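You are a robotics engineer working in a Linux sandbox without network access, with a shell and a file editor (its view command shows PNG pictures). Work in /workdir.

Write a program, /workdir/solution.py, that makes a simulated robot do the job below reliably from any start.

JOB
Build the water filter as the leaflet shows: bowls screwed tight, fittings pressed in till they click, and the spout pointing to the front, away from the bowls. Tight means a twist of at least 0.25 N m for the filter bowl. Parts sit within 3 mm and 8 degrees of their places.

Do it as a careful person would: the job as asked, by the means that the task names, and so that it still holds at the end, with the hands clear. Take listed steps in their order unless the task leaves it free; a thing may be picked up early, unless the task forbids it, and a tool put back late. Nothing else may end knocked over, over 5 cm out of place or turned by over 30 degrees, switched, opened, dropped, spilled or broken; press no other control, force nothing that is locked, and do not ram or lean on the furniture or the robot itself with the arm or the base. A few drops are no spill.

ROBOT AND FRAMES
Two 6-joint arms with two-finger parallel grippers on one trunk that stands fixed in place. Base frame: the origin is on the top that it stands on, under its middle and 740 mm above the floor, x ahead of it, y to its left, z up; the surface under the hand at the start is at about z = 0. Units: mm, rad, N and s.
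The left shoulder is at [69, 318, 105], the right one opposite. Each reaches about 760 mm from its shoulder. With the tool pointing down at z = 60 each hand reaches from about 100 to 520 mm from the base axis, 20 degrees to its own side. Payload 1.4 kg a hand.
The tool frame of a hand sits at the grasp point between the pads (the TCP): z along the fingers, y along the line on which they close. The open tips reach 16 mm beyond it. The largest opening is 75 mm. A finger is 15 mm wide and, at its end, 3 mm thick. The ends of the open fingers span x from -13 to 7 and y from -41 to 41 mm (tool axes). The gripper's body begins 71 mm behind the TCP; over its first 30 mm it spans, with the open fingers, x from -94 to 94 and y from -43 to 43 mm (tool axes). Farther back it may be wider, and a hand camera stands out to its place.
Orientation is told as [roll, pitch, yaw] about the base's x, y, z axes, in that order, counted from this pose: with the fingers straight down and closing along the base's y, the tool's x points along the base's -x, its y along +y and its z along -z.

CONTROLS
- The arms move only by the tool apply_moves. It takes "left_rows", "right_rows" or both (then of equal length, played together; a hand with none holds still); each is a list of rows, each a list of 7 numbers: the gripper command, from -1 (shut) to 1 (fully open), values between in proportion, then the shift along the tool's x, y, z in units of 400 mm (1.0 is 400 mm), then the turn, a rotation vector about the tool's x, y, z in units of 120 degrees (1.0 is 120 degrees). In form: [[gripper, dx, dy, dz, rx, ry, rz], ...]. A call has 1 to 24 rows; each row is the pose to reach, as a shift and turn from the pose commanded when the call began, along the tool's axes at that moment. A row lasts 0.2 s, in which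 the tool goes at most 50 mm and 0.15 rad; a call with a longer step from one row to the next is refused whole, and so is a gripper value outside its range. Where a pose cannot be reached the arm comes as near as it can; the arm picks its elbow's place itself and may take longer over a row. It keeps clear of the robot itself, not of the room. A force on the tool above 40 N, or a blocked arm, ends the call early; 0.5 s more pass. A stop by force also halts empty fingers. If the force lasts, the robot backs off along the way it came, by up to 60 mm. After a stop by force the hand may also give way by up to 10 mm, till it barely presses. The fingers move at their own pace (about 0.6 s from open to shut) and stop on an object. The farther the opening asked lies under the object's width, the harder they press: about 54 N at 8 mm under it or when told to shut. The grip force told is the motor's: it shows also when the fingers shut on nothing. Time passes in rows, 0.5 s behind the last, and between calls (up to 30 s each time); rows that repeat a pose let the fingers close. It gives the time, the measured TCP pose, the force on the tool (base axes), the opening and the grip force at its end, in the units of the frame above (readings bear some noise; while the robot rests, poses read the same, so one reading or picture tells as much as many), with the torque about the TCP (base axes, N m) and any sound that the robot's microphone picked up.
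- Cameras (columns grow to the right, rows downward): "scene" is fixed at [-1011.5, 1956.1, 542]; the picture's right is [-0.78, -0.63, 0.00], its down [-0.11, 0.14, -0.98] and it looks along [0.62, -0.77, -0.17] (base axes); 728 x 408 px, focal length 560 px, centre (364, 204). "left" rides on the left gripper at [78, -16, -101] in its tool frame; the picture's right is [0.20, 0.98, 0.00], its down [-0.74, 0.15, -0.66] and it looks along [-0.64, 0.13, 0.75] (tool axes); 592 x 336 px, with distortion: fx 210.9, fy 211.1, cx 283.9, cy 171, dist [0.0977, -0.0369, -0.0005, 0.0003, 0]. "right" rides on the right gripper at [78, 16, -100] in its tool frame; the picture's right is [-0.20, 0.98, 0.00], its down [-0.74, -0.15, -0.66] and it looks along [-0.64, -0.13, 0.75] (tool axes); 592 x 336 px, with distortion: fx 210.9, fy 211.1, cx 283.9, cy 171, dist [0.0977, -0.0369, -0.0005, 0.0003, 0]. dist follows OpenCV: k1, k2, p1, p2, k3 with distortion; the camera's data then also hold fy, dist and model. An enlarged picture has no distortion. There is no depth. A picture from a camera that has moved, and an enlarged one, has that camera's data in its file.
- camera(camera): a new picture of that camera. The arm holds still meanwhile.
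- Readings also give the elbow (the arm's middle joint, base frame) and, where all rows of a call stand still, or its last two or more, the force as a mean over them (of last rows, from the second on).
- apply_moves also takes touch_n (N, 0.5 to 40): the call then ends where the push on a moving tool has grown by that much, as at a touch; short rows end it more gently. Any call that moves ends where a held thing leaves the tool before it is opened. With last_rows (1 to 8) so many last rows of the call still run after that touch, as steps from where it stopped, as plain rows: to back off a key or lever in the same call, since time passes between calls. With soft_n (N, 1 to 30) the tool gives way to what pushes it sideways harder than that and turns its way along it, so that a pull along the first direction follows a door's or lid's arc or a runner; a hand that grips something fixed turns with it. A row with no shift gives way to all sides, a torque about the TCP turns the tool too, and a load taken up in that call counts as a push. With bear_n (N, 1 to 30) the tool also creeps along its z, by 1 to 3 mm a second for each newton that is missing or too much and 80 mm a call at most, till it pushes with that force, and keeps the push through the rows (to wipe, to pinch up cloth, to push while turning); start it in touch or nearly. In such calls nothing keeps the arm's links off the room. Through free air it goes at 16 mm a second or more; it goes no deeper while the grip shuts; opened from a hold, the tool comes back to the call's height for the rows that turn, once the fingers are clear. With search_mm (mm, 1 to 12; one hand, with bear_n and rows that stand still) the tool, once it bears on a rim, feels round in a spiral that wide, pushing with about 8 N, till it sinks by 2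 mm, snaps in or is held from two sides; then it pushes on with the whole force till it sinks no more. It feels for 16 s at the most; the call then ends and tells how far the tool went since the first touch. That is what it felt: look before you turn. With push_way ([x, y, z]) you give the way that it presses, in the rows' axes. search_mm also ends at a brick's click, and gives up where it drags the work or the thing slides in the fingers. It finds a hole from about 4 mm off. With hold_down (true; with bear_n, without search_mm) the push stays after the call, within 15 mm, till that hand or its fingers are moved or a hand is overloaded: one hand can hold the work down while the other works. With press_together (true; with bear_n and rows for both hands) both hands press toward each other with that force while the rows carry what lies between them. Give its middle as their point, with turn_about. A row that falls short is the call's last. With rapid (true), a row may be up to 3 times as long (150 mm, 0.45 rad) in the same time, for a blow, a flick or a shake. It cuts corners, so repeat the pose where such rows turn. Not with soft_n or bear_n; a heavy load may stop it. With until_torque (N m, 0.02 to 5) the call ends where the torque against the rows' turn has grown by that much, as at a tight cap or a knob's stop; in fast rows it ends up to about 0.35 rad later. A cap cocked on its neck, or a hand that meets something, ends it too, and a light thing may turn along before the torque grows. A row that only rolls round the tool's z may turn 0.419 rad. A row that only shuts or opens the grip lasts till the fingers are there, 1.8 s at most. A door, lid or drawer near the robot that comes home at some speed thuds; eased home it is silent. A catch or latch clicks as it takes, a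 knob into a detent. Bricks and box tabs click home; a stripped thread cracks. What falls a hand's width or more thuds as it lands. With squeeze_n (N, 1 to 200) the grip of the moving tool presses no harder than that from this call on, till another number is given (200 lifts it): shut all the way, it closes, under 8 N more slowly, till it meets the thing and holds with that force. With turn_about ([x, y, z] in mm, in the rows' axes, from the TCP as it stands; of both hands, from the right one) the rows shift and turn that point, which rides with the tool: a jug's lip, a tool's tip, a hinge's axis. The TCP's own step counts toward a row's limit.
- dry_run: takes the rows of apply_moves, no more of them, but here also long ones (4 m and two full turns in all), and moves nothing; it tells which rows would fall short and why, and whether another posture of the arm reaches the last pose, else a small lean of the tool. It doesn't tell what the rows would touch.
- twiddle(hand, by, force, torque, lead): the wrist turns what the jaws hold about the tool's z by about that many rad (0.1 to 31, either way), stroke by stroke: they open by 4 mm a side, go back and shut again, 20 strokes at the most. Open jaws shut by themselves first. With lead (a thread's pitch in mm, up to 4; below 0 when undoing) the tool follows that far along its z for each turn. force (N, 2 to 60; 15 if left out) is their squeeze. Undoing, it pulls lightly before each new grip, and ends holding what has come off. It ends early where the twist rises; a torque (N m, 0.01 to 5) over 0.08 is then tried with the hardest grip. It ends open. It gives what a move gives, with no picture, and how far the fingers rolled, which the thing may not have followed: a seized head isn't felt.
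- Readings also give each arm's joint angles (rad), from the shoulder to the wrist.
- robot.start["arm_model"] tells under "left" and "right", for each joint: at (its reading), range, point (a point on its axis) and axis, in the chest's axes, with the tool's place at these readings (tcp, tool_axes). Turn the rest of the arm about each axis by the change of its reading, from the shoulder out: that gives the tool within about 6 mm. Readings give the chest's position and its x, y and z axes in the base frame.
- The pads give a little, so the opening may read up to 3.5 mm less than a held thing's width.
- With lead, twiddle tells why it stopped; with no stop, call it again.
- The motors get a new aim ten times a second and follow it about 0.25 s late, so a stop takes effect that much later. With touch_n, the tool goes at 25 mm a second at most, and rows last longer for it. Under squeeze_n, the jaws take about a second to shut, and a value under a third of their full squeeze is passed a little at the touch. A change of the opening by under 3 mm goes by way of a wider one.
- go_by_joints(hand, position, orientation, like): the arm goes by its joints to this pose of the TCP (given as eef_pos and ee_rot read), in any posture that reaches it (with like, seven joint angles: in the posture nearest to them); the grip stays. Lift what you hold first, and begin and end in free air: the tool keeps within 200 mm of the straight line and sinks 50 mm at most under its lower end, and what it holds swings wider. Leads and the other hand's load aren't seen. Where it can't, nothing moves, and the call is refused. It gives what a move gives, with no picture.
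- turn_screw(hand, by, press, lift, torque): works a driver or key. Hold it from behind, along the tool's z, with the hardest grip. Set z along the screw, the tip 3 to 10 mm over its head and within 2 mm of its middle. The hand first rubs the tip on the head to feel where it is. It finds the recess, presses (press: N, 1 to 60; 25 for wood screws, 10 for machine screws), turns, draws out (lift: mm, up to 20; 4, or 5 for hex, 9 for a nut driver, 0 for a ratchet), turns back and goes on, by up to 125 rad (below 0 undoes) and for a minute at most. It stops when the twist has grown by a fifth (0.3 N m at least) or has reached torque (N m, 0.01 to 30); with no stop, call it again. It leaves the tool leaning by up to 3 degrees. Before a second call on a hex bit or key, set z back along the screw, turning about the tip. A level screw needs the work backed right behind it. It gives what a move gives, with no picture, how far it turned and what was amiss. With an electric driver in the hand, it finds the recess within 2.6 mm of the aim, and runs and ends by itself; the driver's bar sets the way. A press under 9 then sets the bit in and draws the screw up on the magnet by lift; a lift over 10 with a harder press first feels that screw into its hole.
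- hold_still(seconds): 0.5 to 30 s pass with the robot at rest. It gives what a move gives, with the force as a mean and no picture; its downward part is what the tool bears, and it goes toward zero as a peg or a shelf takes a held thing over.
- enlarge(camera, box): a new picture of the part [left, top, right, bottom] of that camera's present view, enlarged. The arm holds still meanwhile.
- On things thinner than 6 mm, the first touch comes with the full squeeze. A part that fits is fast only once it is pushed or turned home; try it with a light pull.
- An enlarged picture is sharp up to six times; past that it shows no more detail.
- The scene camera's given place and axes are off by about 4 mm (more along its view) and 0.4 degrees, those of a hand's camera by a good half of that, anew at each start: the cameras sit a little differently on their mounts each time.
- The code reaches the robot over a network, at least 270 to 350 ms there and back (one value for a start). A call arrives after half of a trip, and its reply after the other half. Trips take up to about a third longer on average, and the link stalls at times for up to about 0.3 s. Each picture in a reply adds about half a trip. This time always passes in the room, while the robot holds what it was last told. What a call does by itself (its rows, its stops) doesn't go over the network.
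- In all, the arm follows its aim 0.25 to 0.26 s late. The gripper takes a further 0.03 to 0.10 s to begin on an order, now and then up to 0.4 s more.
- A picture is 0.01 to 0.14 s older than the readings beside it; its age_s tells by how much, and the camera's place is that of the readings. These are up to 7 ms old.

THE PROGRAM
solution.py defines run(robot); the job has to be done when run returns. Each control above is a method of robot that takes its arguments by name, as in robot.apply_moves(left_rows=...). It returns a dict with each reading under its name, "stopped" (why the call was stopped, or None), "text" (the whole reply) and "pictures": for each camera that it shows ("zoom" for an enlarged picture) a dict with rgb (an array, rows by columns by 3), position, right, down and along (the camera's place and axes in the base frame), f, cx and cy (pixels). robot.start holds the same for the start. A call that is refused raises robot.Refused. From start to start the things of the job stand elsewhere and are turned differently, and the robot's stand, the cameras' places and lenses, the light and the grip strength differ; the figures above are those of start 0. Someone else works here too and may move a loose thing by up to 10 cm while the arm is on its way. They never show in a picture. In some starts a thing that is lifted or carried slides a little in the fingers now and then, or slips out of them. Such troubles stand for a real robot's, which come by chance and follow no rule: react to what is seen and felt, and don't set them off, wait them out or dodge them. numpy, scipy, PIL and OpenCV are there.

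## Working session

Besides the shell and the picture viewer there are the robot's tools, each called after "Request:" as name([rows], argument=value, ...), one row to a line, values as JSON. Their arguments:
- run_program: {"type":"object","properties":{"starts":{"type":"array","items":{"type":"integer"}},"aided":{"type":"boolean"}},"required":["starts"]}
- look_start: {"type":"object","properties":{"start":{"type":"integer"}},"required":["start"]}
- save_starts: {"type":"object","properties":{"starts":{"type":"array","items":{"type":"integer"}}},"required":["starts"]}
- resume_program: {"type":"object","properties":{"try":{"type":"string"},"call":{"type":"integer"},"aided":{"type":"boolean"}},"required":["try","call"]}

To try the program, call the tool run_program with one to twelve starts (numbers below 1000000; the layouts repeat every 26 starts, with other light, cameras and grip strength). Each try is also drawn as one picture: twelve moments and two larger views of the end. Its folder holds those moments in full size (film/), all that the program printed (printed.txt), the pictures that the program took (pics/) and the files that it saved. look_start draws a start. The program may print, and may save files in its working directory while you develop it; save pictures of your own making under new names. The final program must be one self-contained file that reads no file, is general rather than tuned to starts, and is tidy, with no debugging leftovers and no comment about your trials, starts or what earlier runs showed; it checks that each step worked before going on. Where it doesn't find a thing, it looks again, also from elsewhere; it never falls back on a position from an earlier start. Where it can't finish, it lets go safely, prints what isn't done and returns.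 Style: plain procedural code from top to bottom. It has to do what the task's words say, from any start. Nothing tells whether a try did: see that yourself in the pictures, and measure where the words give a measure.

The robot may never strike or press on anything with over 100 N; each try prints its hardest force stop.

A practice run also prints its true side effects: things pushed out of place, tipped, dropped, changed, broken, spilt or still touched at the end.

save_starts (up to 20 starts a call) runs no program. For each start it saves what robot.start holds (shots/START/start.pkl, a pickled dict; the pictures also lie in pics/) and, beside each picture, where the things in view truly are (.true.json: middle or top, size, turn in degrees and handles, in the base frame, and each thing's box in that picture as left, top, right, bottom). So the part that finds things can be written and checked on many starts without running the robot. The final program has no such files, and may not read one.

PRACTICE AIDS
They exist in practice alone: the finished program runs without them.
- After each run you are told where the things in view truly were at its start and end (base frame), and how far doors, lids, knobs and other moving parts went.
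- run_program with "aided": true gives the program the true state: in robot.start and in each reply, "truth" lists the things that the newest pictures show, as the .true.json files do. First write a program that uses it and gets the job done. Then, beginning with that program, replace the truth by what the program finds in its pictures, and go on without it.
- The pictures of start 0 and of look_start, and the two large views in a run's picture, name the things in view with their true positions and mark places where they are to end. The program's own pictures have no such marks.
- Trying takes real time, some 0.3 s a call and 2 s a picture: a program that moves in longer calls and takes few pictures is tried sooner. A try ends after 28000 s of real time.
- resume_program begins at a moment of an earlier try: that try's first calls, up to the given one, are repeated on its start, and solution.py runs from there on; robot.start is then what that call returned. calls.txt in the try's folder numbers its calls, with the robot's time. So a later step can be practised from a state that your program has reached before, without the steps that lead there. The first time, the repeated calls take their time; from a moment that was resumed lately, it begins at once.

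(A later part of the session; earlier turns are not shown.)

```bash
cd /workdir; cat src/a_head.py src/b_shapes.py src/c_arm.py
```

```text
"""Builds the water filter as its leaflet shows.

Order: nipple and knobs, seal rings, cartridges, bowls, spout. The arms first calibrate themselves on
the filter base, whose shape is known. All places are then measured with the hand cameras, by fitting
the outlines of the parts to the pictures. Units: mm, rad, N. Poses are 4 x 4 matrices.
"""
import itertools

import cv2
import numpy as np
from scipy import ndimage
from scipy.sparse.csgraph import dijkstra
from scipy.spatial import KDTree
from scipy.spatial.transform import Rotation

DEG = np.pi / 180
SIDE = {"left": 1, "right": -1}
ARMS = {}
WORLD = {}
RANDOM = np.random.default_rng(0)


class Trouble(Exception):
    """A step didn't work."""


# ---------------------------------------------------------------- poses

def pose(turn=np.eye(3), place=(0, 0, 0)):
    turn, place = np.asarray(turn, float), np.asarray(place, float)
    out = np.zeros(np.broadcast_shapes(turn.shape[:-2], place.shape[:-1]) + (4, 4))
    out[..., :3, :3], out[..., :3, 3], out[..., 3, 3] = turn, place, 1
    return out


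def shift(x, y, z):
    return pose(place=np.stack(np.broadcast_arrays(x, y, z), -1))


def about(axis, angle):
    """Turn about the x, y or z axis (0, 1, 2)."""
    i, j = (axis + 1) % 3, (axis + 2) % 3
    out = np.zeros(np.shape(angle) + (4, 4)) + np.eye(4)
    out[..., i, i] = out[..., j, j] = np.cos(angle)
    out[..., j, i], out[..., i, j] = np.sin(angle), -np.sin(angle)
    return out


def inv(frame):
    return np.linalg.inv(frame)


def place(frame, points):
    return np.asarray(points) @ np.swapaxes(frame[..., :3, :3], -1, -2) + (
        frame[..., None, :3, 3] if frame.ndim > 2 else frame[:3, 3])


def from_six(six):
    return pose(cv2.Rodrigues(np.array(six[3:], float))[0], six[:3])


def to_six(frame):
    return np.r_[frame[:3, 3], Rotation.from_matrix(frame[:3, :3]).as_rotvec()]


def unit(vector):
    return vector / np.linalg.norm(vector, axis=-1, keepdims=True)


def frame_along(start, end):
    """A frame at start whose z points to end."""
    z = unit(np.subtract(end, start, dtype=float))
    x = unit(np.cross(np.eye(3)[np.abs(z).argmin()], z))
    return pose(np.stack([x, np.cross(z, x), z], 1), start)


def spin_of(frame):
    """A pose's turn about z."""
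    return np.arctan2(frame[1, 0] - frame[0, 1], frame[0, 0] + frame[1, 1])


def on_table(frame):
    return shift(*frame[:2, 3], 0) @ about(2, spin_of(frame))


# ---------------------------------------------------------------- shapes
# A shape is a list of (lathe, pose). A lathe is a turned body about z: its outer and inner profile as
# (radius, height), and the circles that show as edges in a picture.

def lathe(outer, inner=(), circles=None):
    return {"outer": np.array(outer, float), "inner": np.array(inner, float),
            "circles": list(outer) + list(inner) if circles is None else circles}


def tube(points, radius):
    return [(lathe([(radius, 0), (radius, np.linalg.norm(np.subtract(b, a)))], circles=[]), frame_along(a, b))
            for a, b in zip(points, points[1:])]


def moved(frame, shape):
    return [(body, frame @ at) for body, at in shape]


STEM = [(3.6, 0), (5, 1.5), (5, 12)]
BEND = np.arange(0, 91, 30) * DEG
HOOK = ([(0, 0, 44.5)] + [(0, -22 + 22 * np.cos(a), 103 + 22 * np.sin(a)) for a in BEND]
        + [(0, -38.4 - 12.8 * np.sin(a), 112.2 + 12.8 * np.cos(a)) for a in BEND] + [(0, -51.2, 98)])
SHAPES = {
    "knob": [(lathe(STEM + [(12, 12.01), (12.85, 12.85), (13.1, 31), (11, 33)],
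                    circles=[(3.6, 0), (12.85, 12.85), (13.1, 31), (11, 33)]), pose())],
    "nipple": [(lathe(STEM + [(10.4, 12.01), (10.4, 21.25), (8.07, 21.26), (8.07, 42.1), (6.45, 46)],
                      circles=[(3.6, 0), (10.4, 12), (10.4, 21.25), (8.2, 36.65), (8.2, 38.8), (6.45, 46), (4, 46)]),
                pose())],
    "ring": [(lathe([(27.55, 0), (27.55, 4.5)], [(23.75, 0), (23.75, 4.5)]), pose())],
    "cartridge": [(lathe([(17.9, 0), (17.9, 85)], [(9.7, 0), (7.6, 2), (7.6, 83), (9.7, 85)],
                         [(18, 0), (18, 6.7), (18, 78.3), (18, 85), (7.6, 2), (7.6, 83)]), pose())],
    "bowl": [(lathe([(27.3, 0), (27.3, 11.8)], [(23.6, 0), (23.6, 11.8)]), pose()),
             (lathe([(27, 101.1), (27, 104), (24, 107)]), pose())],
    "spout": [(lathe(STEM + [(13.6, 12.01), (13.6, 36.5), (6, 44.5)], circles=[(13.6, 12), (13.6, 36.5), (6, 44.5)]), pose()),
              (lathe([(6, 0), (6, 0.1)], circles=[(6, 0)]), shift(*HOOK[-1]))] + tube(HOOK, 6),
}
# Cylinders that enclose each kind of part: (start, end, radius).
HULLS = {
    "knob": [((0, 0, 0), (0, 0, 12), 5), ((0, 0, 12), (0, 0, 33), 13)],
    "nipple": [((0, 0, 0), (0, 0, 12), 5), ((0, 0, 12), (0, 0, 21), 10.5), ((0, 0, 21), (0, 0, 46), 8.3)],
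    "ring": [((0, 0, 0), (0, 0, 4.5), 27.5)],
    "cartridge": [((0, 0, 0), (0, 0, 85), 18)],
    "bowl": [((0, 0, 0), (0, 0, 107), 27.5)],
    "spout": [((0, 0, 0), (0, 0, 12), 5), ((0, 0, 12), (0, 0, 41), 13.6)]
    + [(HOOK[a], HOOK[b], 6) for a, b in ((0, 2), (2, 4), (4, 6), (6, 9))],
}

# The filter base: x runs from IN to OUT, the ports are on the side of -y, z = 0 is the table.
DECK, PORT_TOP, HEAD_TOP, PEG_TOP, CARTRIDGE_TOP = 34.2, 47.7, 52.2, 72.0, 137.2
PORTS = [(x, -40) for x in (-132, -44, 44, 132)]
HEADS = [(x, 22) for x in (-88, 0, 88)]
PORT = lathe([(10.8, DECK), (10.8, PORT_TOP)], [(5.15, DECK), (5.15, PORT_TOP - 0.6), (6.2, PORT_TOP)],
             [(10.8, DECK), (10.8, PORT_TOP), (5.15, PORT_TOP - 0.6)])
HEAD = lathe([(23, DECK), (23, 49.4), (20.6, HEAD_TOP), (7, HEAD_TOP + 0.01), (7, 69), (5, PEG_TOP)],
             circles=[(23, DECK), (23, 49.4), (20.6, HEAD_TOP), (7, HEAD_TOP), (5, PEG_TOP)])
BASE = [(PORT, shift(x, y, 0)) for x, y in PORTS] + [(HEAD, shift(x, y, 0)) for x, y in HEADS]

# The parts in the leaflet's order: name, kind, colour, seat on the base.
STEPS = [("hose nipple", "nipple", "orange", shift(*PORTS[0], PORT_TOP - 12)),
         ("blue knob", "knob", "blue", shift(*PORTS[1], PORT_TOP - 12)),
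         ("red knob", "knob", "red", shift(*PORTS[2], PORT_TOP - 12))]
STEPS += [(f"seal ring {i + 1}", "ring", "red", shift(*HEADS[i], DECK)) for i in range(3)]
STEPS += [(f"{name} cartridge", "cartridge", colour, shift(*head, HEAD_TOP)) for name, colour, head in
          zip(("sediment", "carbon", "ceramic"), ("white", "black", "orange"), HEADS)]
STEPS += [(f"bowl {i + 1}", "bowl", "blue", shift(*HEADS[i], DECK + 4.5)) for i in range(3)]
STEPS += [("spout", "spout", "chrome", shift(*PORTS[3], PORT_TOP - 12))]


def assembly():
    """The shape of the base with the parts that are on it so far."""
    return BASE + [piece for part in WORLD["fitted"] for piece in moved(part["seat"], SHAPES[part["kind"]])]


# ---------------------------------------------------------------- the arms' geometry
# Joint angles: base, shoulder, elbow, wrist pitch, wrist swing, roll; signed alike for both arms.

LOW = np.array([-2.4, -1.535, 0.40, -1.535, -1.535, -2.059])
HIGH = np.array([2.4, 2.059, 3.0, 1.535, 1.535, 2.059])
MIDDLE = np.array([0, 0.5, 1.3, 1.0, 0, 0])
HOME = np.array([0, 0.44, 1.29, 1.42, 0, 0])
STIFFNESS = np.array([80, 80, 80, 10, 10, 10]) * 1000.0
FRICTION = np.array([0.42, 0.25, 0.92, 0.8, 0.62, 0.68]) * DEG
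LEAST_MOVE = np.array([0.4, 0.6, 0.6, 0.9, 0.9, 0.9]) * DEG
BASE_PLAY = 0.18 * DEG
DOWN = about(1, np.pi)
FULL_OPENING = 75.0


def links(hand, q):
    """The frame of each joint and, last, of the tool."""
    q = np.moveaxis(np.asarray(q), -1, 0)
    base = shift(60, 300 * SIDE[hand], 105) @ about(2, q[0])
    shoulder = base @ shift(20, 0, 0) @ about(1, q[1])
    elbow = shoulder @ shift(0, 0, 264) @ about(1, q[2] - np.pi / 2)
    pitch = elbow @ shift(245, 0, 60) @ about(1, q[3] - np.pi / 2)
    swing = pitch @ shift(0, 0, -74) @ about(0, q[4])
    roll = swing @ about(2, q[5])
    return base, shoulder, elbow, pitch, swing, roll, roll @ DOWN @ shift(44, 0, 166.3)


def solve_joints(hand, tool):
    """Joint angles for a tool pose; NaN where the arm is too short."""
    wrist = tool @ shift(-44, 0, -166.3)
    x, y, z = np.moveaxis(wrist[..., :3, 3] - [60, 300 * SIDE[hand], 105], -1, 0)
    heading = np.arctan2(y, x)
    m = about(2, -heading) @ tool @ DOWN
    pitch = np.arctan2(m[..., 0, 2], m[..., 2, 2])
    out, up = np.hypot(x, y) - 20 + 74 * np.sin(pitch), z + 74 * np.cos(pitch)
    forearm = np.hypot(245, 60)
    cosine = (out ** 2 + up ** 2 - 264 ** 2 - forearm ** 2) / (2 * 264 * forearm)
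    bend = np.arccos(np.where(np.abs(cosine) <= 1, cosine, np.nan))
    shoulder = np.arctan2(out, up) - np.arctan2(forearm * np.sin(bend), 264 + forearm * cosine)
    elbow = bend + np.arctan2(60, 245)
    return np.stack([heading, shoulder, elbow, pitch + np.pi - shoulder - elbow,
                     -np.arcsin(np.clip(m[..., 1, 2], -1, 1)), np.arctan2(m[..., 1, 0], m[..., 1, 1])], -1)


def jacobian(hand, q, point):
    """How a point that rides with the tool moves, and how the tool turns, for each joint."""
    frames = links(hand, q)
    axes = np.array([frame[:3, axis] for frame, axis in zip(frames, (2, 1, 1, 1, 0, 2))])
    return np.vstack([np.cross(axes, [point - frame[:3, 3] for frame in frames[:6]]).T, axes.T])


# The readings are not the truth. Each arm's error is: joint offsets, joint gains, a shift and turn of
# its foot, a shift and turn of its camera. Plans are made in true terms, orders in the readings' terms.
ERROR_SPREAD = np.r_[[2.5 * DEG] * 6, [0.01] * 6, [15] * 3, [0.2 * DEG] * 3, [2.5] * 3, [0.25 * DEG] * 3]


def true_joints(error, read):
    return read + error[:6] + error[6:12] * (read - MIDDLE)


def read_joints(hand, q):
    error = ARMS[hand]["error"]
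    return (q - error[:6] + error[6:12] * MIDDLE) / (1 + error[6:12])


def foot(hand):
    return from_six(ARMS[hand]["error"][12:18])


def camera_mount(hand):
    return from_six(ARMS[hand]["error"][18:]) @ ARMS[hand]["mount"]


def tool_at(hand, q):
    return foot(hand) @ links(hand, q)[-1]


def joints_for(hand, tool):
    return solve_joints(hand, inv(foot(hand)) @ tool)


def joints_now(hand):
    arm = ARMS[hand]
    return true_joints(arm["error"], arm["read"] + arm["play"])


def tool_now(hand):
    return tool_at(hand, joints_now(hand))


def joint_room(hand, q):
    """Distance to the nearest joint limit; negative where the pose is out of reach."""
    read = read_joints(hand, q)
    return np.nan_to_num(np.minimum(read - LOW, HIGH - read).min(-1), nan=-1.0)
```

```bash
cd /workdir; cat src/d_clear.py src/e_move.py
```

```text
# ---------------------------------------------------------------- clearance
# The arm is a set of balls. An obstacle is (pose of its middle, half sizes, round or not, slack); slack
# is credited to things that the fingers are meant to come close to.

def finger_balls():
    balls = []
    for z, back, thickness in ((14.5, -3, 3), (8, -10, 4.5), (0, -18, 6), (-10, -27, 7.5), (-22, -38, 11),
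                               (-35, -50, 15), (-48, -76, 19), (-61, -94, 22)):
        r = thickness / 2
        count = int(np.clip((7 - back) / (1.5 * thickness), 2, 5))
        balls += [(x, r, z, r) for x in np.linspace(back + r, 7 - r, count)]
    return np.array(balls)


FINGER = finger_balls()
PALM = np.array([(x, y, -72, 15) for x in (-82, -57, -32, -7) for y in (-26, 0, 26)]
                + [(-44, 0, z, 30) for z in (-105, -135, -165)] + [(-85, 0, -95, 15)])


def hand_balls(hand, opening):
    side = -SIDE[hand]
    finger = FINGER + [0, opening / 2, 0, 0]
    camera = [(x, side * x / 5, -118 + x / 10, 7) for x in (0, 20, 40, 60)] + [(84, side * 17, -108, 17)]
    return np.vstack([finger, finger * [1, -1, 1, 1], PALM, camera])


def part_balls(kind, frame):
    """Balls that stand for a part: along the axis of thin pieces, round the rims of thick ones."""
    balls = []
    for start, end, radius in HULLS[kind]:
        length = np.linalg.norm(np.subtract(end, start))
        r = min(radius, length / 2, 8)
        turns = np.arange(0, 360, 45) * DEG if radius > 1.5 * r else [0]
        wide = radius - r if radius > 1.5 * r else 0
        points = [(wide * np.cos(a), wide * np.sin(a), z) for a in turns
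                  for z in np.linspace(r, length - r, int(length / (3 * r + wide)) + 1 + (length > 2 * r))]
        balls += [(*p, r if wide else radius) for p in place(frame @ frame_along(start, end), points)]
    return np.array(balls)


def rod(start, end, radius, slack=0):
    half = np.linalg.norm(np.subtract(end, start)) / 2
    return frame_along(start, end) @ shift(0, 0, half), (radius, radius, half), True, slack


def block(frame, half, slack=0):
    return frame, half, False, slack


def part_rods(kind, frame, slack=0):
    return [rod(place(frame, a), place(frame, b), radius, slack) for a, b, radius in HULLS[kind]]


def distances(points, obstacle):
    frame, half, is_round, slack = obstacle
    local = np.abs((points - frame[:3, 3]) @ frame[:3, :3])
    if is_round:
        a, b = np.hypot(local[..., 0], local[..., 1]) - half[0], local[..., 2] - half[2]
        return np.hypot(np.maximum(a, 0), np.maximum(b, 0)) + np.minimum(np.maximum(a, b), 0) + slack
    over = local - half
    return np.linalg.norm(np.maximum(over, 0), axis=-1) + np.minimum(over.max(-1), 0) + slack


def feet_obstacles():
    """The mast and both arms' feet."""
    out = [rod((0, 0, 0), (0, 0, 48), 52), rod((0, 0, 0), (0, 0, 100), 42), rod((0, 0, 90), (-170, 0, 570), 32)]
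    for y in (-300, 300):
        out += [block(shift(60, y, 0), (38, 102, 8)), rod((60, y, 0), (60, y, 80), 42)]
    return out


def other_hand(hand):
    return "left" if hand == "right" else "right"


def parked(hand):
    return np.array([0.9 * SIDE[hand], -0.2, 1.3, 1.0, 0, 0])


def robot_obstacles(hand, posture=joints_now):
    """The robot's own parts that an arm can hit, the other arm among them."""
    other = other_hand(hand)
    frames = [foot(other) @ frame for frame in links(other, posture(other))]
    shoulder, elbow, pitch, swing, tool = (frames[i] for i in (1, 2, 3, 4, 6))
    return feet_obstacles() + [rod(place(shoulder, (0, 0, -40)), place(shoulder, (0, 0, 305)), 68, WORLD["leeway"]),
                               rod(place(elbow, (-30, 0, 50)), place(pitch, (0, 0, 0)), 55),
                               rod(place(pitch, (0, 0, 40)), place(swing, (0, 0, -40)), 85),
                               block(tool @ shift(0, 0, -75), (105, 65, 95))]


def base_obstacles(slack=0):
    base = WORLD["base"]
    if base is None:
        return []
    out = [block(base, (155, 60, DECK), slack)]
    for spots, top, radius in ((PORTS, PORT_TOP, 11), (HEADS, HEAD_TOP, 23), (HEADS, PEG_TOP, 7)):
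        out += [rod(place(base, (x, y, 0)), place(base, (x, y, top)), radius, slack / 2) for x, y in spots]
    for part in WORLD["fitted"]:
        out += part_rods(part["kind"], base @ part["seat"], slack / 2 if part["kind"] == "ring" else 0)
    return out


def thing_obstacles(skip=None, slack=0):
    """All that stands on the table. With slack, the hand may come close to low and flat things."""
    out = [block(shift(300, 0, -500), (3000, 3000, 500), slack)] + base_obstacles(slack)
    out += [block(frame, half, slack if half[2] < 20 else 0) for frame, half, _, _ in WORLD["fixtures"]]
    return out + [piece for part in WORLD["loose"] if part is not skip for piece in part_rods(part["kind"], part["pose"])]


# The controller keeps these balls of the hand out of capsules round the robot's body, by its own readings.
GUARDED_FINGER = np.array([(0, 2.5, 9, 8), (-3, 5.5, -34, 14), (-3, 12.5, -60, 14), (-38, 12.5, -62, 16), (-78, 13.5, -58, 15)])
GUARDED_PALM = np.array([(-44, 0, z, 30) for z in (-91, -120, -150, -177)] + [(84, -17, -110, 16)])
BODY = [((0, 0, 10), (0, 0, 33), 50), ((0, 0, 0), (0, 0, 79), 34), ((0, 0, 90), (-173, 0, 565), 22),
        ((60, 225, 40), (60, 375, 40), 38), ((60, -225, 40), (60, -375, 40), 38)]


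def body_room(hand, q, opening):
    """For each posture, how far the hand is from where the controller would halt it."""
    base, shoulder, _, _, swing, _, tool = links(hand, read_joints(hand, q))
    finger = GUARDED_FINGER + [0, opening / 2, 0, 0]
    balls = np.vstack([finger, finger * [1, -1, 1, 1], GUARDED_PALM * [1, SIDE[hand], 1, 1]])
    points = np.concatenate([place(tool, balls[:, :3]), place(swing, [(77, 0, 0)])], 1)
    least = np.inf
    for frame, start, end, radius in [(pose(), *capsule) for capsule in BODY] + [
            (base, (0, 0, 0), (0, 0, -38), 50), (shoulder, (0, 0, -4), (0, 0, 43), 48),
            (shoulder, (0, 0, 0), (-19, 0, 263), 40)]:
        local, axis = place(inv(frame), points) - start, np.subtract(end, start)
        along = np.clip(local @ axis / (axis @ axis), 0, 1)[..., None] * axis
        least = np.minimum(least, np.linalg.norm(local - along, axis=-1) - radius)
    return (least - np.r_[balls[:, 3], 29]).min(1)


def clearance(hand, q, opening, obstacles, load=None, limit=40.0):
    """For each posture, the least distance of the arm and its load to the obstacles and to itself."""
    q = np.atleast_2d(q)
    _, shoulder, elbow, pitch, swing, _, tool = (foot(hand) @ frame for frame in links(hand, q))
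    balls = hand_balls(hand, opening)
    balls = balls if load is None else np.vstack([balls, load])
    near = place(tool, balls[:, :3])
    local = place(inv(shoulder), near)
    own = np.linalg.norm(local - np.clip(local, [0, 0, 0], [0, 0, 264]), axis=-1) - 42 - balls[:, 3]
    guarded = body_room(hand, q, opening) + WORLD["leeway"]
    least = np.minimum(np.minimum(own.min(1) + WORLD["leeway"], np.maximum(0.55 * guarded - 0.8, guarded - 16)), limit)
    points = np.concatenate([near, place(swing, [(55, 0, 0)]), place(pitch, [(0, 0, 0), (45, 0, -35)]),
                             place(elbow, [(x, 0, 55) for x in (0, 60, 120, 180)]),
                             place(shoulder, [(0, 0, z) for z in (140, 200, 264)])], 1)
    radii = np.r_[balls[:, 3], 36, 42, 30, [38] * 4, 38, 42, 45]
    low, high = (points - radii[:, None]).min((0, 1)), (points + radii[:, None]).max((0, 1))
    for obstacle in obstacles:
        frame, half = obstacle[:2]
        reach = np.abs(frame[:3, :3]) @ half + limit
        close = (np.abs(points - frame[:3, 3]) < reach + radii[:, None]).all(-1) if (
            (frame[:3, 3] + reach > low) & (frame[:3, 3] - reach < high)).all() else None
        if close is not None and close.any():
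            rows, columns = np.nonzero(close)
            np.minimum.at(least, rows, distances(points[close], obstacle) - radii[columns])
    return least


# ---------------------------------------------------------------- moving

def take_readings(reply):
    for hand, arm in ARMS.items():
        turn = Rotation.from_euler("xyz", reply[f"{hand}_ee_rot"]).as_matrix()
        read = solve_joints(hand, pose(turn @ DOWN[:3, :3], reply[f"{hand}_eef_pos"]))
        if np.isnan(read).any():
            angles, side = np.delete(reply[f"{hand}_joint angles"], 2), SIDE[hand]
            read = (angles - [0, 0, 0, 0, np.pi / 2, 0]) * [-side, 1, 1, 1, side, side]
        arm["play"][0] = np.clip(arm["play"][0] - (read - arm.get("read", read))[0], -BASE_PLAY, BASE_PLAY)
        arm.update(read=read, width=reply[f"{hand}_width"], force=np.array(reply[f"{hand}_force"]),
                   moment=np.array(reply[f"{hand}_moment"]))
    listen(reply)


def listen(reply):
    """Notes whether the fitting in work has snapped in, or has come out again."""
    for line in reply["text"].splitlines():
        if line.startswith("heard") and ("snap" in line or "pop" in line):
            WORLD["clicked"] = line.rfind("snap") > line.rfind("pop")


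def steps_needed(poses, step, turn):
    change = inv(poses[:-1]) @ poses[1:]
    turns = np.arccos(np.clip((np.trace(change[:, :3, :3], axis1=1, axis2=2) - 1) / 2, -1, 1))
    return np.maximum(np.linalg.norm(change[:, :3, 3], axis=1) / step, turns / turn)


def send(hand, orders, rest=2, **options):
    """Plays a list of motor aims, then stands still for some rows. If the call ends early, gives the reason."""
    arm = ARMS[hand]
    aims = [arm["order"]]
    for order in np.clip(orders, LOW - [0, 0, 0.1, 0, 0, 0], HIGH):
        between = np.linspace(aims[-1], order, 9)
        count = int(8 * steps_needed(links(hand, between)[-1], 46, 0.128).max()) + 1
        aims += list(np.linspace(aims[-1], order, count + 1)[1:])
    aims = aims[1:] + [aims[-1]] * rest
    for first in range(0, len(aims), 24):
        batch = np.array(aims[first:first + 24])
        changes = inv(links(hand, arm["order"])[-1]) @ links(hand, batch)[-1]
        rows = [[arm["grip"], *(to_six(change) / np.repeat([400, 120 * DEG], 3)).tolist()] for change in changes]
        reply = WORLD["robot"].apply_moves(**{f"{hand}_rows": rows}, **options)
        take_readings(reply)
        arm["order"] = batch[-1]
        reason = reply["stopped"] or next((line for line in reply["text"].splitlines() if "out of reach" in line), None)
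        if reason:
            arm["order"], arm["lost"], ARMS[other_hand(hand)]["lost"] = arm["read"].copy(), True, True
            return reason
    return None


def renew_order(hand):
    """Rows count from the last order, which a stop or a release leaves in doubt: gives it in absolute terms."""
    arm = ARMS[hand]
    tool = links(hand, arm["order"])[-1]
    turn = Rotation.from_matrix((tool @ DOWN)[:3, :3]).as_euler("xyz")
    if arm["lost"]:
        try:
            reply = WORLD["robot"].go_by_joints(hand=hand, position=tool[:3, 3].tolist(), orientation=turn.tolist())
        except WORLD["robot"].Refused:
            return
        take_readings(reply)
        arm["lost"] = bool(reply["stopped"])


def friction(hand, q):
    """How far each joint trails its motor's aim. At the shoulder that grows with the arm's reach."""
    shoulder, _, wrist = links(hand, q)[1:4]
    return FRICTION + [0, 0.0031 * DEG * np.linalg.norm((wrist - shoulder)[:2, 3]), 0, 0, 0, 0]


def follow(hand, path, push=0, rest=2, learn=0.8, **options):
    """Moves through true joint angles. Each motor is led by its friction, by its last seen sag, and by
    the deflection that a wanted push (joint torques) needs. In free air it learns the sag anew."""
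    arm, last, orders = ARMS[hand], joints_now(hand), []
    for q in path:
        going = np.abs(q - last) > 0.04 * DEG
        arm["way"] = np.where(going, np.sign(q - last), 0.5 * arm["way"])
        lead = arm["way"] * friction(hand, q)
        play = np.r_[BASE_PLAY * arm["way"][0] if going[0] else -arm["play"][0], np.zeros(5)]
        orders.append(read_joints(hand, q) + play + lead + arm["sag"] + push / STIFFNESS)
        last = np.where(going, q, last)
    reason = send(hand, orders, rest, **options)
    if learn and not reason and np.abs(arm["order"] - arm["read"] - lead).max() > 5 * DEG:
        reason, arm["lost"] = "it lags far behind", True
        send(hand, [arm["read"]])
    if reason:
        WORLD["shunned"] += [] if options else [(hand, path[-1])]
        raise Trouble(f"the {hand} arm ended short of its goal: {reason}")
    if learn:
        sag = np.clip(arm["order"] - arm["read"] - lead, -1.5 * DEG, 1.5 * DEG)
        arm["sag"] = arm["sag"] + going * learn * (sag - arm["sag"])


def miss(hand, goal, tip):
    """How far a point of the tool's frame is from where the goal pose would put it."""
    return place(goal, tip) - place(tool_now(hand), tip)


def settle(hand, goal, back, within, tip=(0, 0, 8), tries=6, most=np.inf):
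    """Works the tool onto a pose in free air. The joints stick in small moves, so it comes from the same
    way back each time, till it is within the tolerances along the room's axes or meets the force most."""
    arm, q = ARMS[hand], reachable(hand, goal)
    away = reachable(hand, pose(place=back) @ goal) - q
    away = np.where(away < 0, -1, 1) * np.maximum(np.abs(away), LEAST_MOVE)
    for turn in range(tries):
        if np.linalg.norm(miss(hand, goal, tip) / within) < 1 + 0.15 * turn:
            return
        follow(hand, q + np.outer([1, 1.1, 0.6, 0.25, 0], away), learn=0.6 if turn else 0.9)
        arm["play"][0] = -BASE_PLAY * arm["way"][0]
        if arm["force"] @ unit(back) > most:
            send(hand, [arm["read"]])
            return


def reachable(hand, tools):
    q = joints_for(hand, tools)
    if np.min(joint_room(hand, q)) < -0.02:
        raise Trouble(f"a pose is out of the {hand} arm's reach")
    return q


def straight(start, end, step=12.0):
    six = to_six(inv(start) @ end)
    count = int(max(np.linalg.norm(six[:3]) / step, np.linalg.norm(six[3:]) / (step / 200))) + 1
    return np.array([start @ from_six(six * k / count) for k in range(1, count + 1)])


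def glide(hand, goal, step=12.0, **options):
    follow(hand, reachable(hand, straight(tool_now(hand), goal, step)), **options)


def set_opening(hand, opening):
    """Shuts or opens the fingers. Before they open, the arm stops pressing on what they hold."""
    arm = ARMS[hand]
    if opening:
        send(hand, [arm["read"] + arm["sag"]], rest=0)
        arm["lost"] = True
    arm["grip"] = float(np.clip(2 * opening / FULL_OPENING - 1, -1, 1))
    if send(hand, [arm["order"]], rest=3):
        send(hand, [arm["order"]], rest=3)


def load_balls(hand):
    held = ARMS[hand]["held"]
    return None if held is None else part_balls(held["kind"], held["in_hand"])


def travel(hand, goal, opening=None):
    """Goes to true joint angles by a way that keeps clear of everything known."""
    renew_order(hand)
    arm, start, load = ARMS[hand], joints_now(hand), load_balls(hand)
    wide = max(arm["width"], opening or 0)
    obstacles = thing_obstacles() + robot_obstacles(hand)
    ends = np.array([start, goal])
    at_ends = clearance(hand, ends, wide, obstacles, load)
    end_points = tool_at(hand, ends)[:, :3, 3]
    lifts = shift(0, 0, np.array([20, 45, 80, 130]))[:, None] @ tool_at(hand, ends)
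    raised = ends[RANDOM.integers(2, size=90)] + RANDOM.normal(size=(90, 6)) * [0.15, 0.3, 0.25, 0.3, 0.2, 0.3]
    raised += RANDOM.random((90, 1)) * [0, -0.6, -0.1, -0.3, 0, 0]
    upright = np.array([(q[0], -0.2, 1.3, 1.0, 0, q[5]) for q in ends])
    nodes = np.vstack([ends, joints_for(hand, lifts).reshape(-1, 6), upright, raised])
    nodes = nodes[np.r_[True, True, joint_room(hand, nodes[2:]) > 0.02]]

    def is_clear(q, margin):
        away = np.linalg.norm(tool_at(hand, q)[:, None, :3, 3] - end_points, axis=-1)
        needed = np.minimum(margin, (np.minimum(at_ends, margin) - 3 + 0.12 * away).min(1))
        return clearance(hand, q, wide, obstacles, load) >= needed

    for margin in (28, 15, 7):
        free = nodes[np.r_[True, True, is_clear(nodes[2:], margin)]]
        cost = np.linalg.norm((free[:, None] - free) * [450, 400, 350, 240, 170, 100], axis=-1) + 25
        checked = set()
        for _ in range(150):
            length, before = dijkstra(cost, indices=1, return_predecessors=True)
            if not np.isfinite(length[0]):
                break
            route = [0]
            while route[-1] != 1:
                route.append(before[route[-1]])
            legs = list(zip(route, route[1:]))
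            for a, b in (leg for leg in legs if leg not in checked):
                if not is_clear(np.linspace(free[a], free[b], int(cost[a, b] / 12) + 2), margin).all():
                    cost[a, b] = cost[b, a] = np.inf
                    break
                checked.add((a, b))
            else:
                if opening is not None:
                    arm["grip"] = 2 * opening / FULL_OPENING - 1
                for a, b in legs:
                    fine = np.linspace(free[a], free[b], 21)
                    count = int(20 * steps_needed(links(hand, fine)[-1], 40, 0.12).max()) + 1
                    eased = np.r_[np.arange(1, count) / count, 1 - 0.4 / count, 1]
                    follow(hand, free[a] + eased[:, None] * (free[b] - free[a]), rest=3 if b == 1 else 0, learn=0.8 * (b == 1))
                renew_order(hand)
                return
    raise Trouble(f"no clear way for the {hand} arm")


def park(hand):
    """Raises an arm out of the other's way."""
    if np.abs(joints_now(hand) - parked(hand)).max() > 0.15:
        travel(hand, parked(hand))
```

```bash
cd /workdir; cat src/f_see.py src/g_survey.py
```

```text
# ---------------------------------------------------------------- pictures

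def camera_pose(picture):
    u, _, v = np.linalg.svd(np.stack([picture["right"], picture["down"], picture["along"]], 1))
    return pose(u @ v, picture["position"])


def lens(picture, squared):
    k = picture.get("dist", (0, 0))
    squared = np.minimum(squared, 3.2)
    return 1 + k[0] * squared + k[1] * squared ** 2


def to_pixels(view, points):
    """Points in the camera's frame to columns and rows."""
    flat = points[..., :2] / np.maximum(points[..., 2:], 1e-3)
    flat = flat * lens(view, (flat ** 2).sum(-1, keepdims=True))
    return flat * [view["f"], view.get("fy", view["f"])] + [view["cx"] - 0.5, view["cy"] - 0.5]


def to_rays(view, pixels):
    bent = (pixels - [view["cx"] - 0.5, view["cy"] - 0.5]) / [view["f"], view.get("fy", view["f"])]
    flat = bent
    for _ in range(10):
        flat = bent / lens(view, (flat ** 2).sum(-1, keepdims=True))
    return unit(np.concatenate([flat, np.ones_like(flat[..., :1])], -1))


def pick(image, pixels, outside=0):
    """The image's values at any array of pixel places."""
    flat = np.clip(pixels.reshape(-1, 2), -9, 9999).astype(np.float32)
    padded = np.pad(flat, ((0, 512 - len(flat) % 512), (0, 0))).reshape(-1, 512, 2)
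    values = cv2.remap(image, padded, None, cv2.INTER_LINEAR, borderValue=(outside,) * 4)
    return values.reshape(-1, *image.shape[2:])[:len(flat)].reshape(pixels.shape[:-1] + image.shape[2:])


def view_camera(view):
    """The true pose of the camera that took a picture, by the present calibration."""
    hand = view["hand"]
    return tool_at(hand, true_joints(ARMS[hand]["error"], view["read"])) @ camera_mount(hand)


def open_pixels(view, hand, opening, shape):
    """1 where the hand's own fingers and palm don't hide the room."""
    mask = np.ones(shape, np.float32)
    outline = np.array([(7, 3, 16), (-3, 3, 16), (7, 8, -10), (-27, 8, -10), (7, 23, -60), (-52, 16, -38)])
    finger = np.vstack([outline, outline * [1, 0, 1]]) + [0, opening / 2, 0]
    palm = np.array(list(itertools.product((-95, 7), (-62, 62), (-58, -72))))
    for points in (finger, finger * [1, -1, 1], palm):
        pixels = to_pixels(view, place(inv(camera_mount(hand)), points))
        cv2.fillConvexPoly(mask, cv2.convexHull(np.clip(pixels, -9999, 9999).astype(np.int32)), 0)
    return cv2.erode(mask, np.ones((2 * int(view["f"] / 130) + 1,) * 2))


def take_view(hand, points=None):
    """A picture from a hand's camera; with points (base frame), one enlarged around them."""
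    arm, robot = ARMS[hand], WORLD["robot"]
    if points is None:
        reply = robot.camera(camera=hand)
    else:
        pixels = to_pixels(arm["lens"], place(inv(tool_now(hand) @ camera_mount(hand)), points))
        size = np.array(arm["lens"]["rgb"].shape[1::-1])
        low, high = np.clip(pixels.min(0) - 14, 0, size), np.clip(pixels.max(0) + 14, 0, size)
        half = size * np.clip(((high - low) / size).max(), 0.25, 1) / 2
        middle = np.clip((low + high) / 2, half, size - half)
        box = [int(round(value)) for value in np.r_[middle - half, middle + half]]
        reply = robot.enlarge(camera=hand, box=box)
    listen(reply)
    picture = reply["pictures"][hand if points is None else "zoom"]
    read = solve_joints(hand, camera_pose(picture) @ inv(arm["mount"]))
    view = dict(picture, hand=hand, opening=arm["width"],
                read=(arm["read"] if np.isnan(read).any() else read) + arm["play"])
    return prepare(view)


def prepare(view):
    """Adds to a picture its unhidden part, a smoothed copy (64 steps a level), and the table's grey in that."""
    rgb = view["smooth"] = cv2.GaussianBlur(view["rgb"].astype(np.uint16) * 64 + 128, (7, 7), 0.7)
    view["open"] = open_pixels(view, view["hand"], view["opening"], rgb.shape[:2])
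    pale = (view["open"] > 0) & (rgb.min(2) > 0.72 * rgb.max(2)) & (rgb[..., 1] < 1.1 * rgb[..., ::2].max(2))
    view["grey"] = np.float32(np.median(rgb[pale], 0) if pale.sum() > 500 else [9000] * 3)
    return view


def tone_of(smooth):
    """The tones in which edges are sought: colour counts twice as much as brightness."""
    return np.log(smooth + np.float32(1472)) @ np.float32(1.2 * np.eye(3) - 0.2)


# ---------------------------------------------------------------- fitting outlines

def is_inside(body, points):
    r, z, outer, inner = np.hypot(points[..., 0], points[..., 1]), points[..., 2], body["outer"], body["inner"]
    inside = (z > outer[0, 1] + 0.2) & (z < outer[-1, 1] - 0.2) & (r < np.interp(z, outer[:, 1], outer[:, 0]) - 0.2)
    return inside & (r > np.interp(z, inner[:, 1], inner[:, 0]) + 0.2) if len(inner) else inside


def lathe_edges(body, eye, step):
    """Points and directions of a lathe's circles, and of its sides as seen from the eye."""
    points, directions = [np.zeros((0, 3))], [np.zeros((0, 3))]
    for r, z in body["circles"]:
        a = np.linspace(0, 2 * np.pi, int(np.clip(2 * np.pi * r / step, 8, 100)), endpoint=False)
        points.append(np.stack([r * np.cos(a), r * np.sin(a), 0 * a + z], 1))
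        directions.append(np.stack([-np.sin(a), np.cos(a), 0 * a], 1))
    for (r0, z0), (r1, z1) in zip(body["outer"], body["outer"][1:]):
        cosine = (r0 + (r1 - r0) / (z1 - z0) * (eye[2] - z0)) / np.hypot(eye[0], eye[1])
        if z1 - z0 >= 4 and abs(cosine) < 1:
            count = int(np.clip((z1 - z0) / step, 2, 60))
            for a in np.arctan2(eye[1], eye[0]) + np.array([1, -1]) * np.arccos(cosine):
                start, end = (np.array([r * np.cos(a), r * np.sin(a), z]) for r, z in ((r0, z0), (r1, z1)))
                points.append(start + (np.arange(count)[:, None] + 0.5) / count * (end - start))
                directions.append(np.tile(unit(end - start), (count, 1)))
    return np.vstack(points), np.vstack(directions)


def outline(shape, eye, focal):
    """The edges of a shape that it doesn't hide itself, about four pixels apart, in the shape's frame."""
    points, directions = [], []
    for body, at in shape:
        local = place(inv(at), eye)
        p, d = lathe_edges(body, local, max(1.0, 4 * np.linalg.norm(local) / focal))
        points.append(place(at, p))
        directions.append(d @ at[:3, :3].T)
    points, directions = np.vstack(points), np.vstack(directions)
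    rays = points[:, None] + unit(eye - points)[:, None] * np.r_[0.7, 1.5:15:1.5, 15:120:5][:, None]
    shown = np.ones(len(points), bool)
    for body, at in shape:
        shown &= ~is_inside(body, place(inv(at), rays)).any(1)
    return points[shown], directions[shown]


def in_sight(points, eye, obstacles):
    rays = points[:, None] + (eye - points)[:, None] * np.linspace(0.02, 0.9, 28)[:, None]
    shown = np.ones(len(points), bool)
    for obstacle in obstacles:
        shown &= distances(rays, obstacle).min(1) > 0
    return shown


def find_edges(view, pixels, normals, spread):
    """Along each normal, the offset of the best edge near the pixel, and how distinct it is (0 to 1)."""
    reach = int(2.5 * spread) + 3
    steps = np.arange(-reach, reach + 0.1, 0.5)
    lines = pixels[:, None] + normals[:, None] * steps[:, None]
    along = (normals[:, ::-1] * [1, -1])[:, None]
    lines = np.clip(np.array([lines - along, lines, lines + along]), 0, np.array(view["open"].shape[::-1]) - 1)
    tones = tone_of(pick(view["smooth"], lines)).mean(0)
    slope = np.linalg.norm(tones[:, 2:] - tones[:, :-2], axis=2)
    inner, steps = slope[:, 1:-1], steps[2:-2]
    distinct = np.where((inner >= slope[:, :-2]) & (inner > slope[:, 2:]), inner ** 2 / (inner ** 2 + 0.04 ** 2), 0)
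    best = (distinct * np.sqrt(inner) * np.exp(-0.5 * (steps / spread) ** 2)).argmax(1)
    a, b, c = (slope[np.arange(len(best)), best + k] for k in range(3))
    between = np.clip(0.25 * (a - c) / np.minimum(a - 2 * b + c, -1e-6), -0.25, 0.25)
    return steps[best] + between, distinct[np.arange(len(best)), best]


def fit(views, shape, guess, doubt, search=3.0, hiders=()):
    """Moves a shape from its guessed pose till its edges lie on the pictures' edges. The doubt is the guess's
    spread along and about its own axes, search the distance in mm over which an edge is sought.
    Gives the pose, the share of edges found, their number, and the weight of the measurement."""
    cameras = [view_camera(view) for view in views]
    six, prior, samples = np.zeros(6), np.diag(1 / np.square(doubt)), []
    for turn, share in enumerate((1, 0.8, 0.6, 0.45, 0.3, 0.15, 0, 0)):
        frame = guess @ from_six(six)
        if turn % 4 == 0:
            samples = []
            for view, camera in zip(views, cameras):
                points, directions = outline(shape, place(inv(frame), camera[:3, 3]), view["f"])
                seen = pick(view["open"], to_pixels(view, place(inv(camera) @ frame, points))) > 0.99
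                seen[seen] = in_sight(place(frame, points[seen]), camera[:3, 3], hiders)
                if seen.sum() >= 6:
                    samples.append((view, inv(camera), points[seen], directions[seen]))
            if not samples:
                return {"pose": guess, "score": 0.0, "count": 0, "weight": np.zeros((6, 6))}
        rows = []
        for view, to_camera, points, directions in samples:
            local = place(to_camera @ frame, points)
            pixels = to_pixels(view, local)
            normals = unit(to_pixels(view, place(to_camera @ frame, points + 0.1 * directions)) - pixels + 1e-9)
            normals = normals[:, ::-1] * [1, -1]
            scale = view["f"] / np.linalg.norm(local, axis=1).mean()
            least = max(1.0, 0.35 * scale)
            spread = least + share * max(search * scale - least, 0)
            offsets, distinct = find_edges(view, pixels, normals, spread)
            pulls = np.stack([((to_pixels(view, place(to_camera @ frame, points + 0.01 * e)) - pixels) * normals).sum(1)
                              for e in np.eye(3)], 1) / 0.01
            rows.append(np.c_[np.c_[pulls, np.cross(points, pulls), offsets] / spread, distinct])
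        slopes, offsets, distinct = (np.vstack(rows)[:, k] for k in (slice(6), 6, 7))
        change = np.zeros(6)
        for _ in range(4):
            weights = distinct / (1 + 4 * (offsets - slopes @ change) ** 2)
            weight = slopes.T @ (slopes * weights[:, None])
            change = np.linalg.solve(weight + prior, slopes.T @ (weights * offsets) - prior @ six)
        six = to_six(from_six(six) @ from_six(change))
    found = distinct * (np.abs(offsets - slopes @ change) < 0.8)
    return {"pose": guess @ from_six(six), "score": found.mean(), "count": len(found), "weight": weight}


# ---------------------------------------------------------------- colours

# Hue, its tolerance, and the least and greatest saturation.
TINTS = {"red": (0, 13, 0.45, 2), "orange": (24, 11, 0.52, 2), "blue": (217, 17, 0.42, 2),
         "wood": (22, 12, 0.3, 0.7), "yellow": (46, 10, 0.42, 2), "purple": (272, 25, 0.25, 2)}


def colour_map(rgb, grey, colour):
    """How well each pixel has a colour (0 to 1), given the table's grey in that picture."""
    hue, strength, value = cv2.split(cv2.cvtColor(np.float32(rgb / grey), cv2.COLOR_RGB2HSV))

    def over(x, limit, soft):
        return np.clip((x - limit) / soft + 0.5, 0, 1)
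    if colour == "black":
        return over(-value, -0.6, 0.15) * over(-strength, -0.35, 0.1)
    if colour == "white":
        return over(value, 1.1, 0.2) * over(-strength, -0.2, 0.1)
    if colour == "chrome":
        return over(value, 0.55, 0.2) * over(-strength, -0.35, 0.2)
    if colour == "grey":
        return over(value, 0.55, 0.2) * over(-strength, -0.15, 0.06)
    middle, width, least, most = TINTS[colour]
    return (over(-np.abs((hue - middle + 180) % 360 - 180), -width, 4) * over(strength, least, 0.1)
            * over(-strength, -most, 0.1) * (value > 0.15))


# ---------------------------------------------------------------- calibration on the base

def colour_spots(view, colour, height):
    """Where the small blobs of a colour would be if they were at this height."""
    mask = (colour_map(view["smooth"], view["grey"], colour) * view["open"] > 0.5).astype(np.uint8)
    _, _, stats, middles = cv2.connectedComponentsWithStats(mask)
    camera = view_camera(view)
    rays = to_rays(view, middles[1:]) @ camera[:3, :3].T
    far = (height - camera[2, 3]) / np.minimum(rays[:, 2], -1e-3)
    size = np.sqrt(stats[1:, 4]) * far / view["f"]
    return (camera[:3, 3] + far[:, None] * rays)[(size > 11) & (size < 45) & (far < 700)]


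def sight_base(view):
    """Finds the base in one picture from its orange, blue and red ports, wherever it stands."""
    spots = [colour_spots(view, colour, PORT_TOP - 5) for colour in ("orange", "blue", "red")]
    guesses, span = [], PORTS[2][0] - PORTS[0][0]
    for orange, blue, red in itertools.product(*spots):
        wrong = np.linalg.norm(orange + red - 2 * blue) + 0.5 * abs(np.linalg.norm(red - orange) - span)
        if wrong < 45:
            guesses.append((wrong, orange, blue, red))
    best, eye = None, view_camera(view)[:3, 3]
    for _, *found in sorted(guesses, key=lambda guess: guess[0])[:3]:
        orange, _, red = found = eye + (np.array(found) - eye) * span / np.linalg.norm(found[2] - found[0])
        guess = (pose(place=found.mean(0)) @ about(2, np.arctan2(*(red - orange)[1::-1]))
                 @ shift(-PORTS[1][0], -PORTS[1][1], 5 - PORT_TOP))
        for tilt in (0, -0.07, 0.07):
            line = shift(0, PORTS[1][1], PORT_TOP - 5)
            result = {"pose": guess @ line @ about(0, tilt) @ inv(line)}
            for reach in (6, 2):
                result = fit([view], assembly(), result["pose"], (15, 15, 15, 0.1, 0.1, 0.1), reach)
            if result["count"] > 80 and result["score"] > (best["score"] if best else 0.36):
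                best = result
            if best and best["score"] > 0.7:
                return best
    return best


def calibrate():
    """Finds the arms' errors and the base's place that best explain all sightings of the base. In the
    middle of an arm's range, with the tool pointing down, its readings of place are nearly true."""
    count, base = len(ERROR_SPREAD), WORLD["base"]
    x = np.r_[ARMS["left"]["error"], ARMS["right"]["error"], base[:2, 3], np.arctan2(base[1, 0], base[0, 0])]
    prior = np.diag(np.r_[ERROR_SPREAD, ERROR_SPREAD, 1e6, 1e6, 1e3] ** -2)
    terms = [(hand, None, None, np.eye(3) / 2.5 ** 2) for hand in SIDE]
    for view, seen, weight in WORLD["sightings"]:
        spread = inv(weight + 1e-6 * np.eye(6)) + np.diag(np.r_[[0.5] * 3, [0.1 * DEG] * 3] ** 2)
        terms.append((view["hand"], view, inv(seen), inv(spread)))

    def adopt(x):
        ARMS["left"]["error"], ARMS["right"]["error"] = x[:count], x[count:-3]
        WORLD["base"] = shift(x[-3], x[-2], 0) @ about(2, x[-1])

    def mismatch(x, hand, view, unseen):
        adopt(x)
        if view is None:
            return (tool_at(hand, true_joints(ARMS[hand]["error"], HOME)) - links(hand, HOME)[-1])[:3, 3]
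        return to_six(unseen @ inv(view_camera(view)) @ WORLD["base"])

    for turn in range(5):
        matrix, vector = prior.copy(), -prior @ x
        for *term, weight in terms:
            residual = mismatch(x, *term)
            first = 0 if term[0] == "left" else count
            slopes = np.zeros((len(residual), len(x)))
            for k in [*range(first, first + count), -3, -2, -1]:
                slopes[:, k] = (mismatch(x + 1e-5 * np.eye(len(x))[k], *term) - residual) / 1e-5
            weight = weight / (1 + (turn > 1) * residual @ weight @ residual / 20)
            matrix += slopes.T @ weight @ slopes
            vector -= slopes.T @ weight @ residual
        x = x + np.linalg.solve(matrix, vector)
    adopt(x)


def add_sighting(view):
    """Adds a picture to the calibration if the base shows in it, sharpened by an enlarged one."""
    result = sight_base(view)
    if result is None and sum(v["hand"] == view["hand"] for v, _, _ in WORLD["sightings"]) >= 3:
        result = fit([view], BASE, WORLD["base"], (5, 5, 5, 0.015, 0.015, 0.015), 5)
        result = result if result["score"] > 0.42 and result["count"] > 60 else None
    if result is None:
        return
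    marks = place(result["pose"], [(x + dx, y + dy, z) for x, y in PORTS + HEADS
                                   for dx, dy, z in ((-15, -15, DECK), (15, 15, DECK), (0, 0, PEG_TOP))])
    zoom = take_view(view["hand"], marks)
    sharper = fit([zoom], BASE, result["pose"], (5, 5, 5, 0.03, 0.03, 0.03), 2)
    if sharper["score"] > 0.45:
        view, result = zoom, sharper
    if WORLD["base"] is None:
        WORLD["base"] = result["pose"]
    WORLD["sightings"].append(({"hand": view["hand"], "read": view["read"]},
                               inv(view_camera(view)) @ result["pose"], result["weight"]))
    calibrate()


# ---------------------------------------------------------------- looking round

TABLE = np.array(list(itertools.product(np.arange(30, 600, 40), np.arange(-290, 640, 40), [20.0])))


def look_outs(hand):
    """Postures, high above everything, from which the hand's camera looks down."""
    q = RANDOM.uniform([-1.7, -0.7, 0.6, 0.3, -0.9, -1.95], [1.7, 0.9, 2.0, 1.42, 0.9, 1.95], (30000, 6))
    tools = tool_at(hand, q)
    tips = place(tools, [(0, 40, 16), (0, -40, 16), (-94, 60, -52), (-94, -60, -52), (90, 0, -95)])
    lowest = tips[..., 2].min(1)
    keep = ((lowest > 180) & (lowest < 290) & (tips[..., 0].max(1) < 530) & (tips[..., 0].min(1) > 40)
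            & (tips[..., 1].max(1) < 680) & (tips[..., 1].min(1) > -380) & ((tools @ [-0.35, 0, 0.93, 0])[:, 2] < -0.6))
    q = q[keep][:1200]
    return q[clearance(hand, q, FULL_OPENING, robot_obstacles(hand) + thing_obstacles(), load_balls(hand)) > 30]


def sight_quality(hand, q, points):
    """For each posture and point, how well the camera would see it (0 to 1), and the direction of sight."""
    arm = ARMS[hand]
    cameras = tool_at(hand, q) @ camera_mount(hand)
    local = place(inv(cameras), points)
    shown = cv2.erode(open_pixels(arm["lens"], hand, arm["width"], arm["lens"]["rgb"].shape[:2]),
                      np.ones((25, 25)), borderValue=0)
    rays = unit(points - cameras[:, None, :3, 3])
    return (pick(shown, to_pixels(arm["lens"], local)) * np.clip(350 / np.linalg.norm(local, axis=-1), 0, 1) ** 2
            * np.clip(-rays[..., 2] / 0.8, 0, 1) ** 2), rays


def survey_arm(hand, seen):
    """Takes pictures till the arm is calibrated and has covered its side of the table."""
    pool, visited, views = look_outs(hand), [], []
    own = np.clip(1 + SIDE[hand] * (TABLE[:, 1] - 50) / 200, 0.05, 1)
    for turn in range(16):
        quality, _ = sight_quality(hand, pool, TABLE)
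        gain = quality @ (own * 0.4 ** seen)
        sightings = sum(view["hand"] == hand for view, _, _ in WORLD["sightings"])
        if sightings >= 6 and gain.max() < 6:
            break
        worth = gain / gain.max()
        if WORLD["base"] is None:
            worth = quality @ (0.4 ** seen * (np.abs(TABLE[:, 0] - 380) < 100) * (np.abs(TABLE[:, 1] - 200) < 260))
        elif sightings < 6:
            marks = place(WORLD["base"], [(*spot, PORT_TOP) for spot in PORTS + HEADS])
            sight = sight_quality(hand, pool, marks)[0]
            worth = (0.5 + worth) * np.sqrt(sight[:, :3].min(1) * sight.mean(1))
        if visited:
            worth = worth * np.clip(np.linalg.norm(pool[:, None] - visited, axis=-1).min(1), 0, 1.2)
        cost = np.abs(pool - joints_now(hand)).max(1)
        visited.append(pool[(worth / (1 + 0.1 * cost)).argmax()])
        travel(hand, visited[-1])
        views.append(take_view(hand))
        if WORLD["clutter"] is None:
            add_sighting(views[-1])
        seen += sight_quality(hand, joints_now(hand)[None], TABLE)[0][0]
    return views


def look_around(spot, radius, count):
    """Pictures of the surroundings of a spot on the table, from several sides."""
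    hand = "left" if spot[1] > 0 else "right"
    hand = hand if ARMS[hand]["held"] is None else other_hand(hand)
    park(other_hand(hand))
    points = np.array([(spot[0] + x, spot[1] + y, 20) for x in (-radius, 0, radius) for y in (-radius, 0, radius)])
    pool = look_outs(hand)
    quality, rays = sight_quality(hand, pool, points)
    views, wanted = [], np.ones_like(quality)
    for _ in range(count):
        best = (quality * wanted).sum(1).argmax()
        travel(hand, pool[best])
        views.append(take_view(hand, None if radius > 60 else np.vstack([points, points + [0, 0, 120]])))
        wanted *= 1 - np.sqrt(quality[best]) * (0.3 + 0.65 * np.exp(-((rays - rays[best]) ** 2).sum(-1) / 0.3 ** 2))
    return views
```

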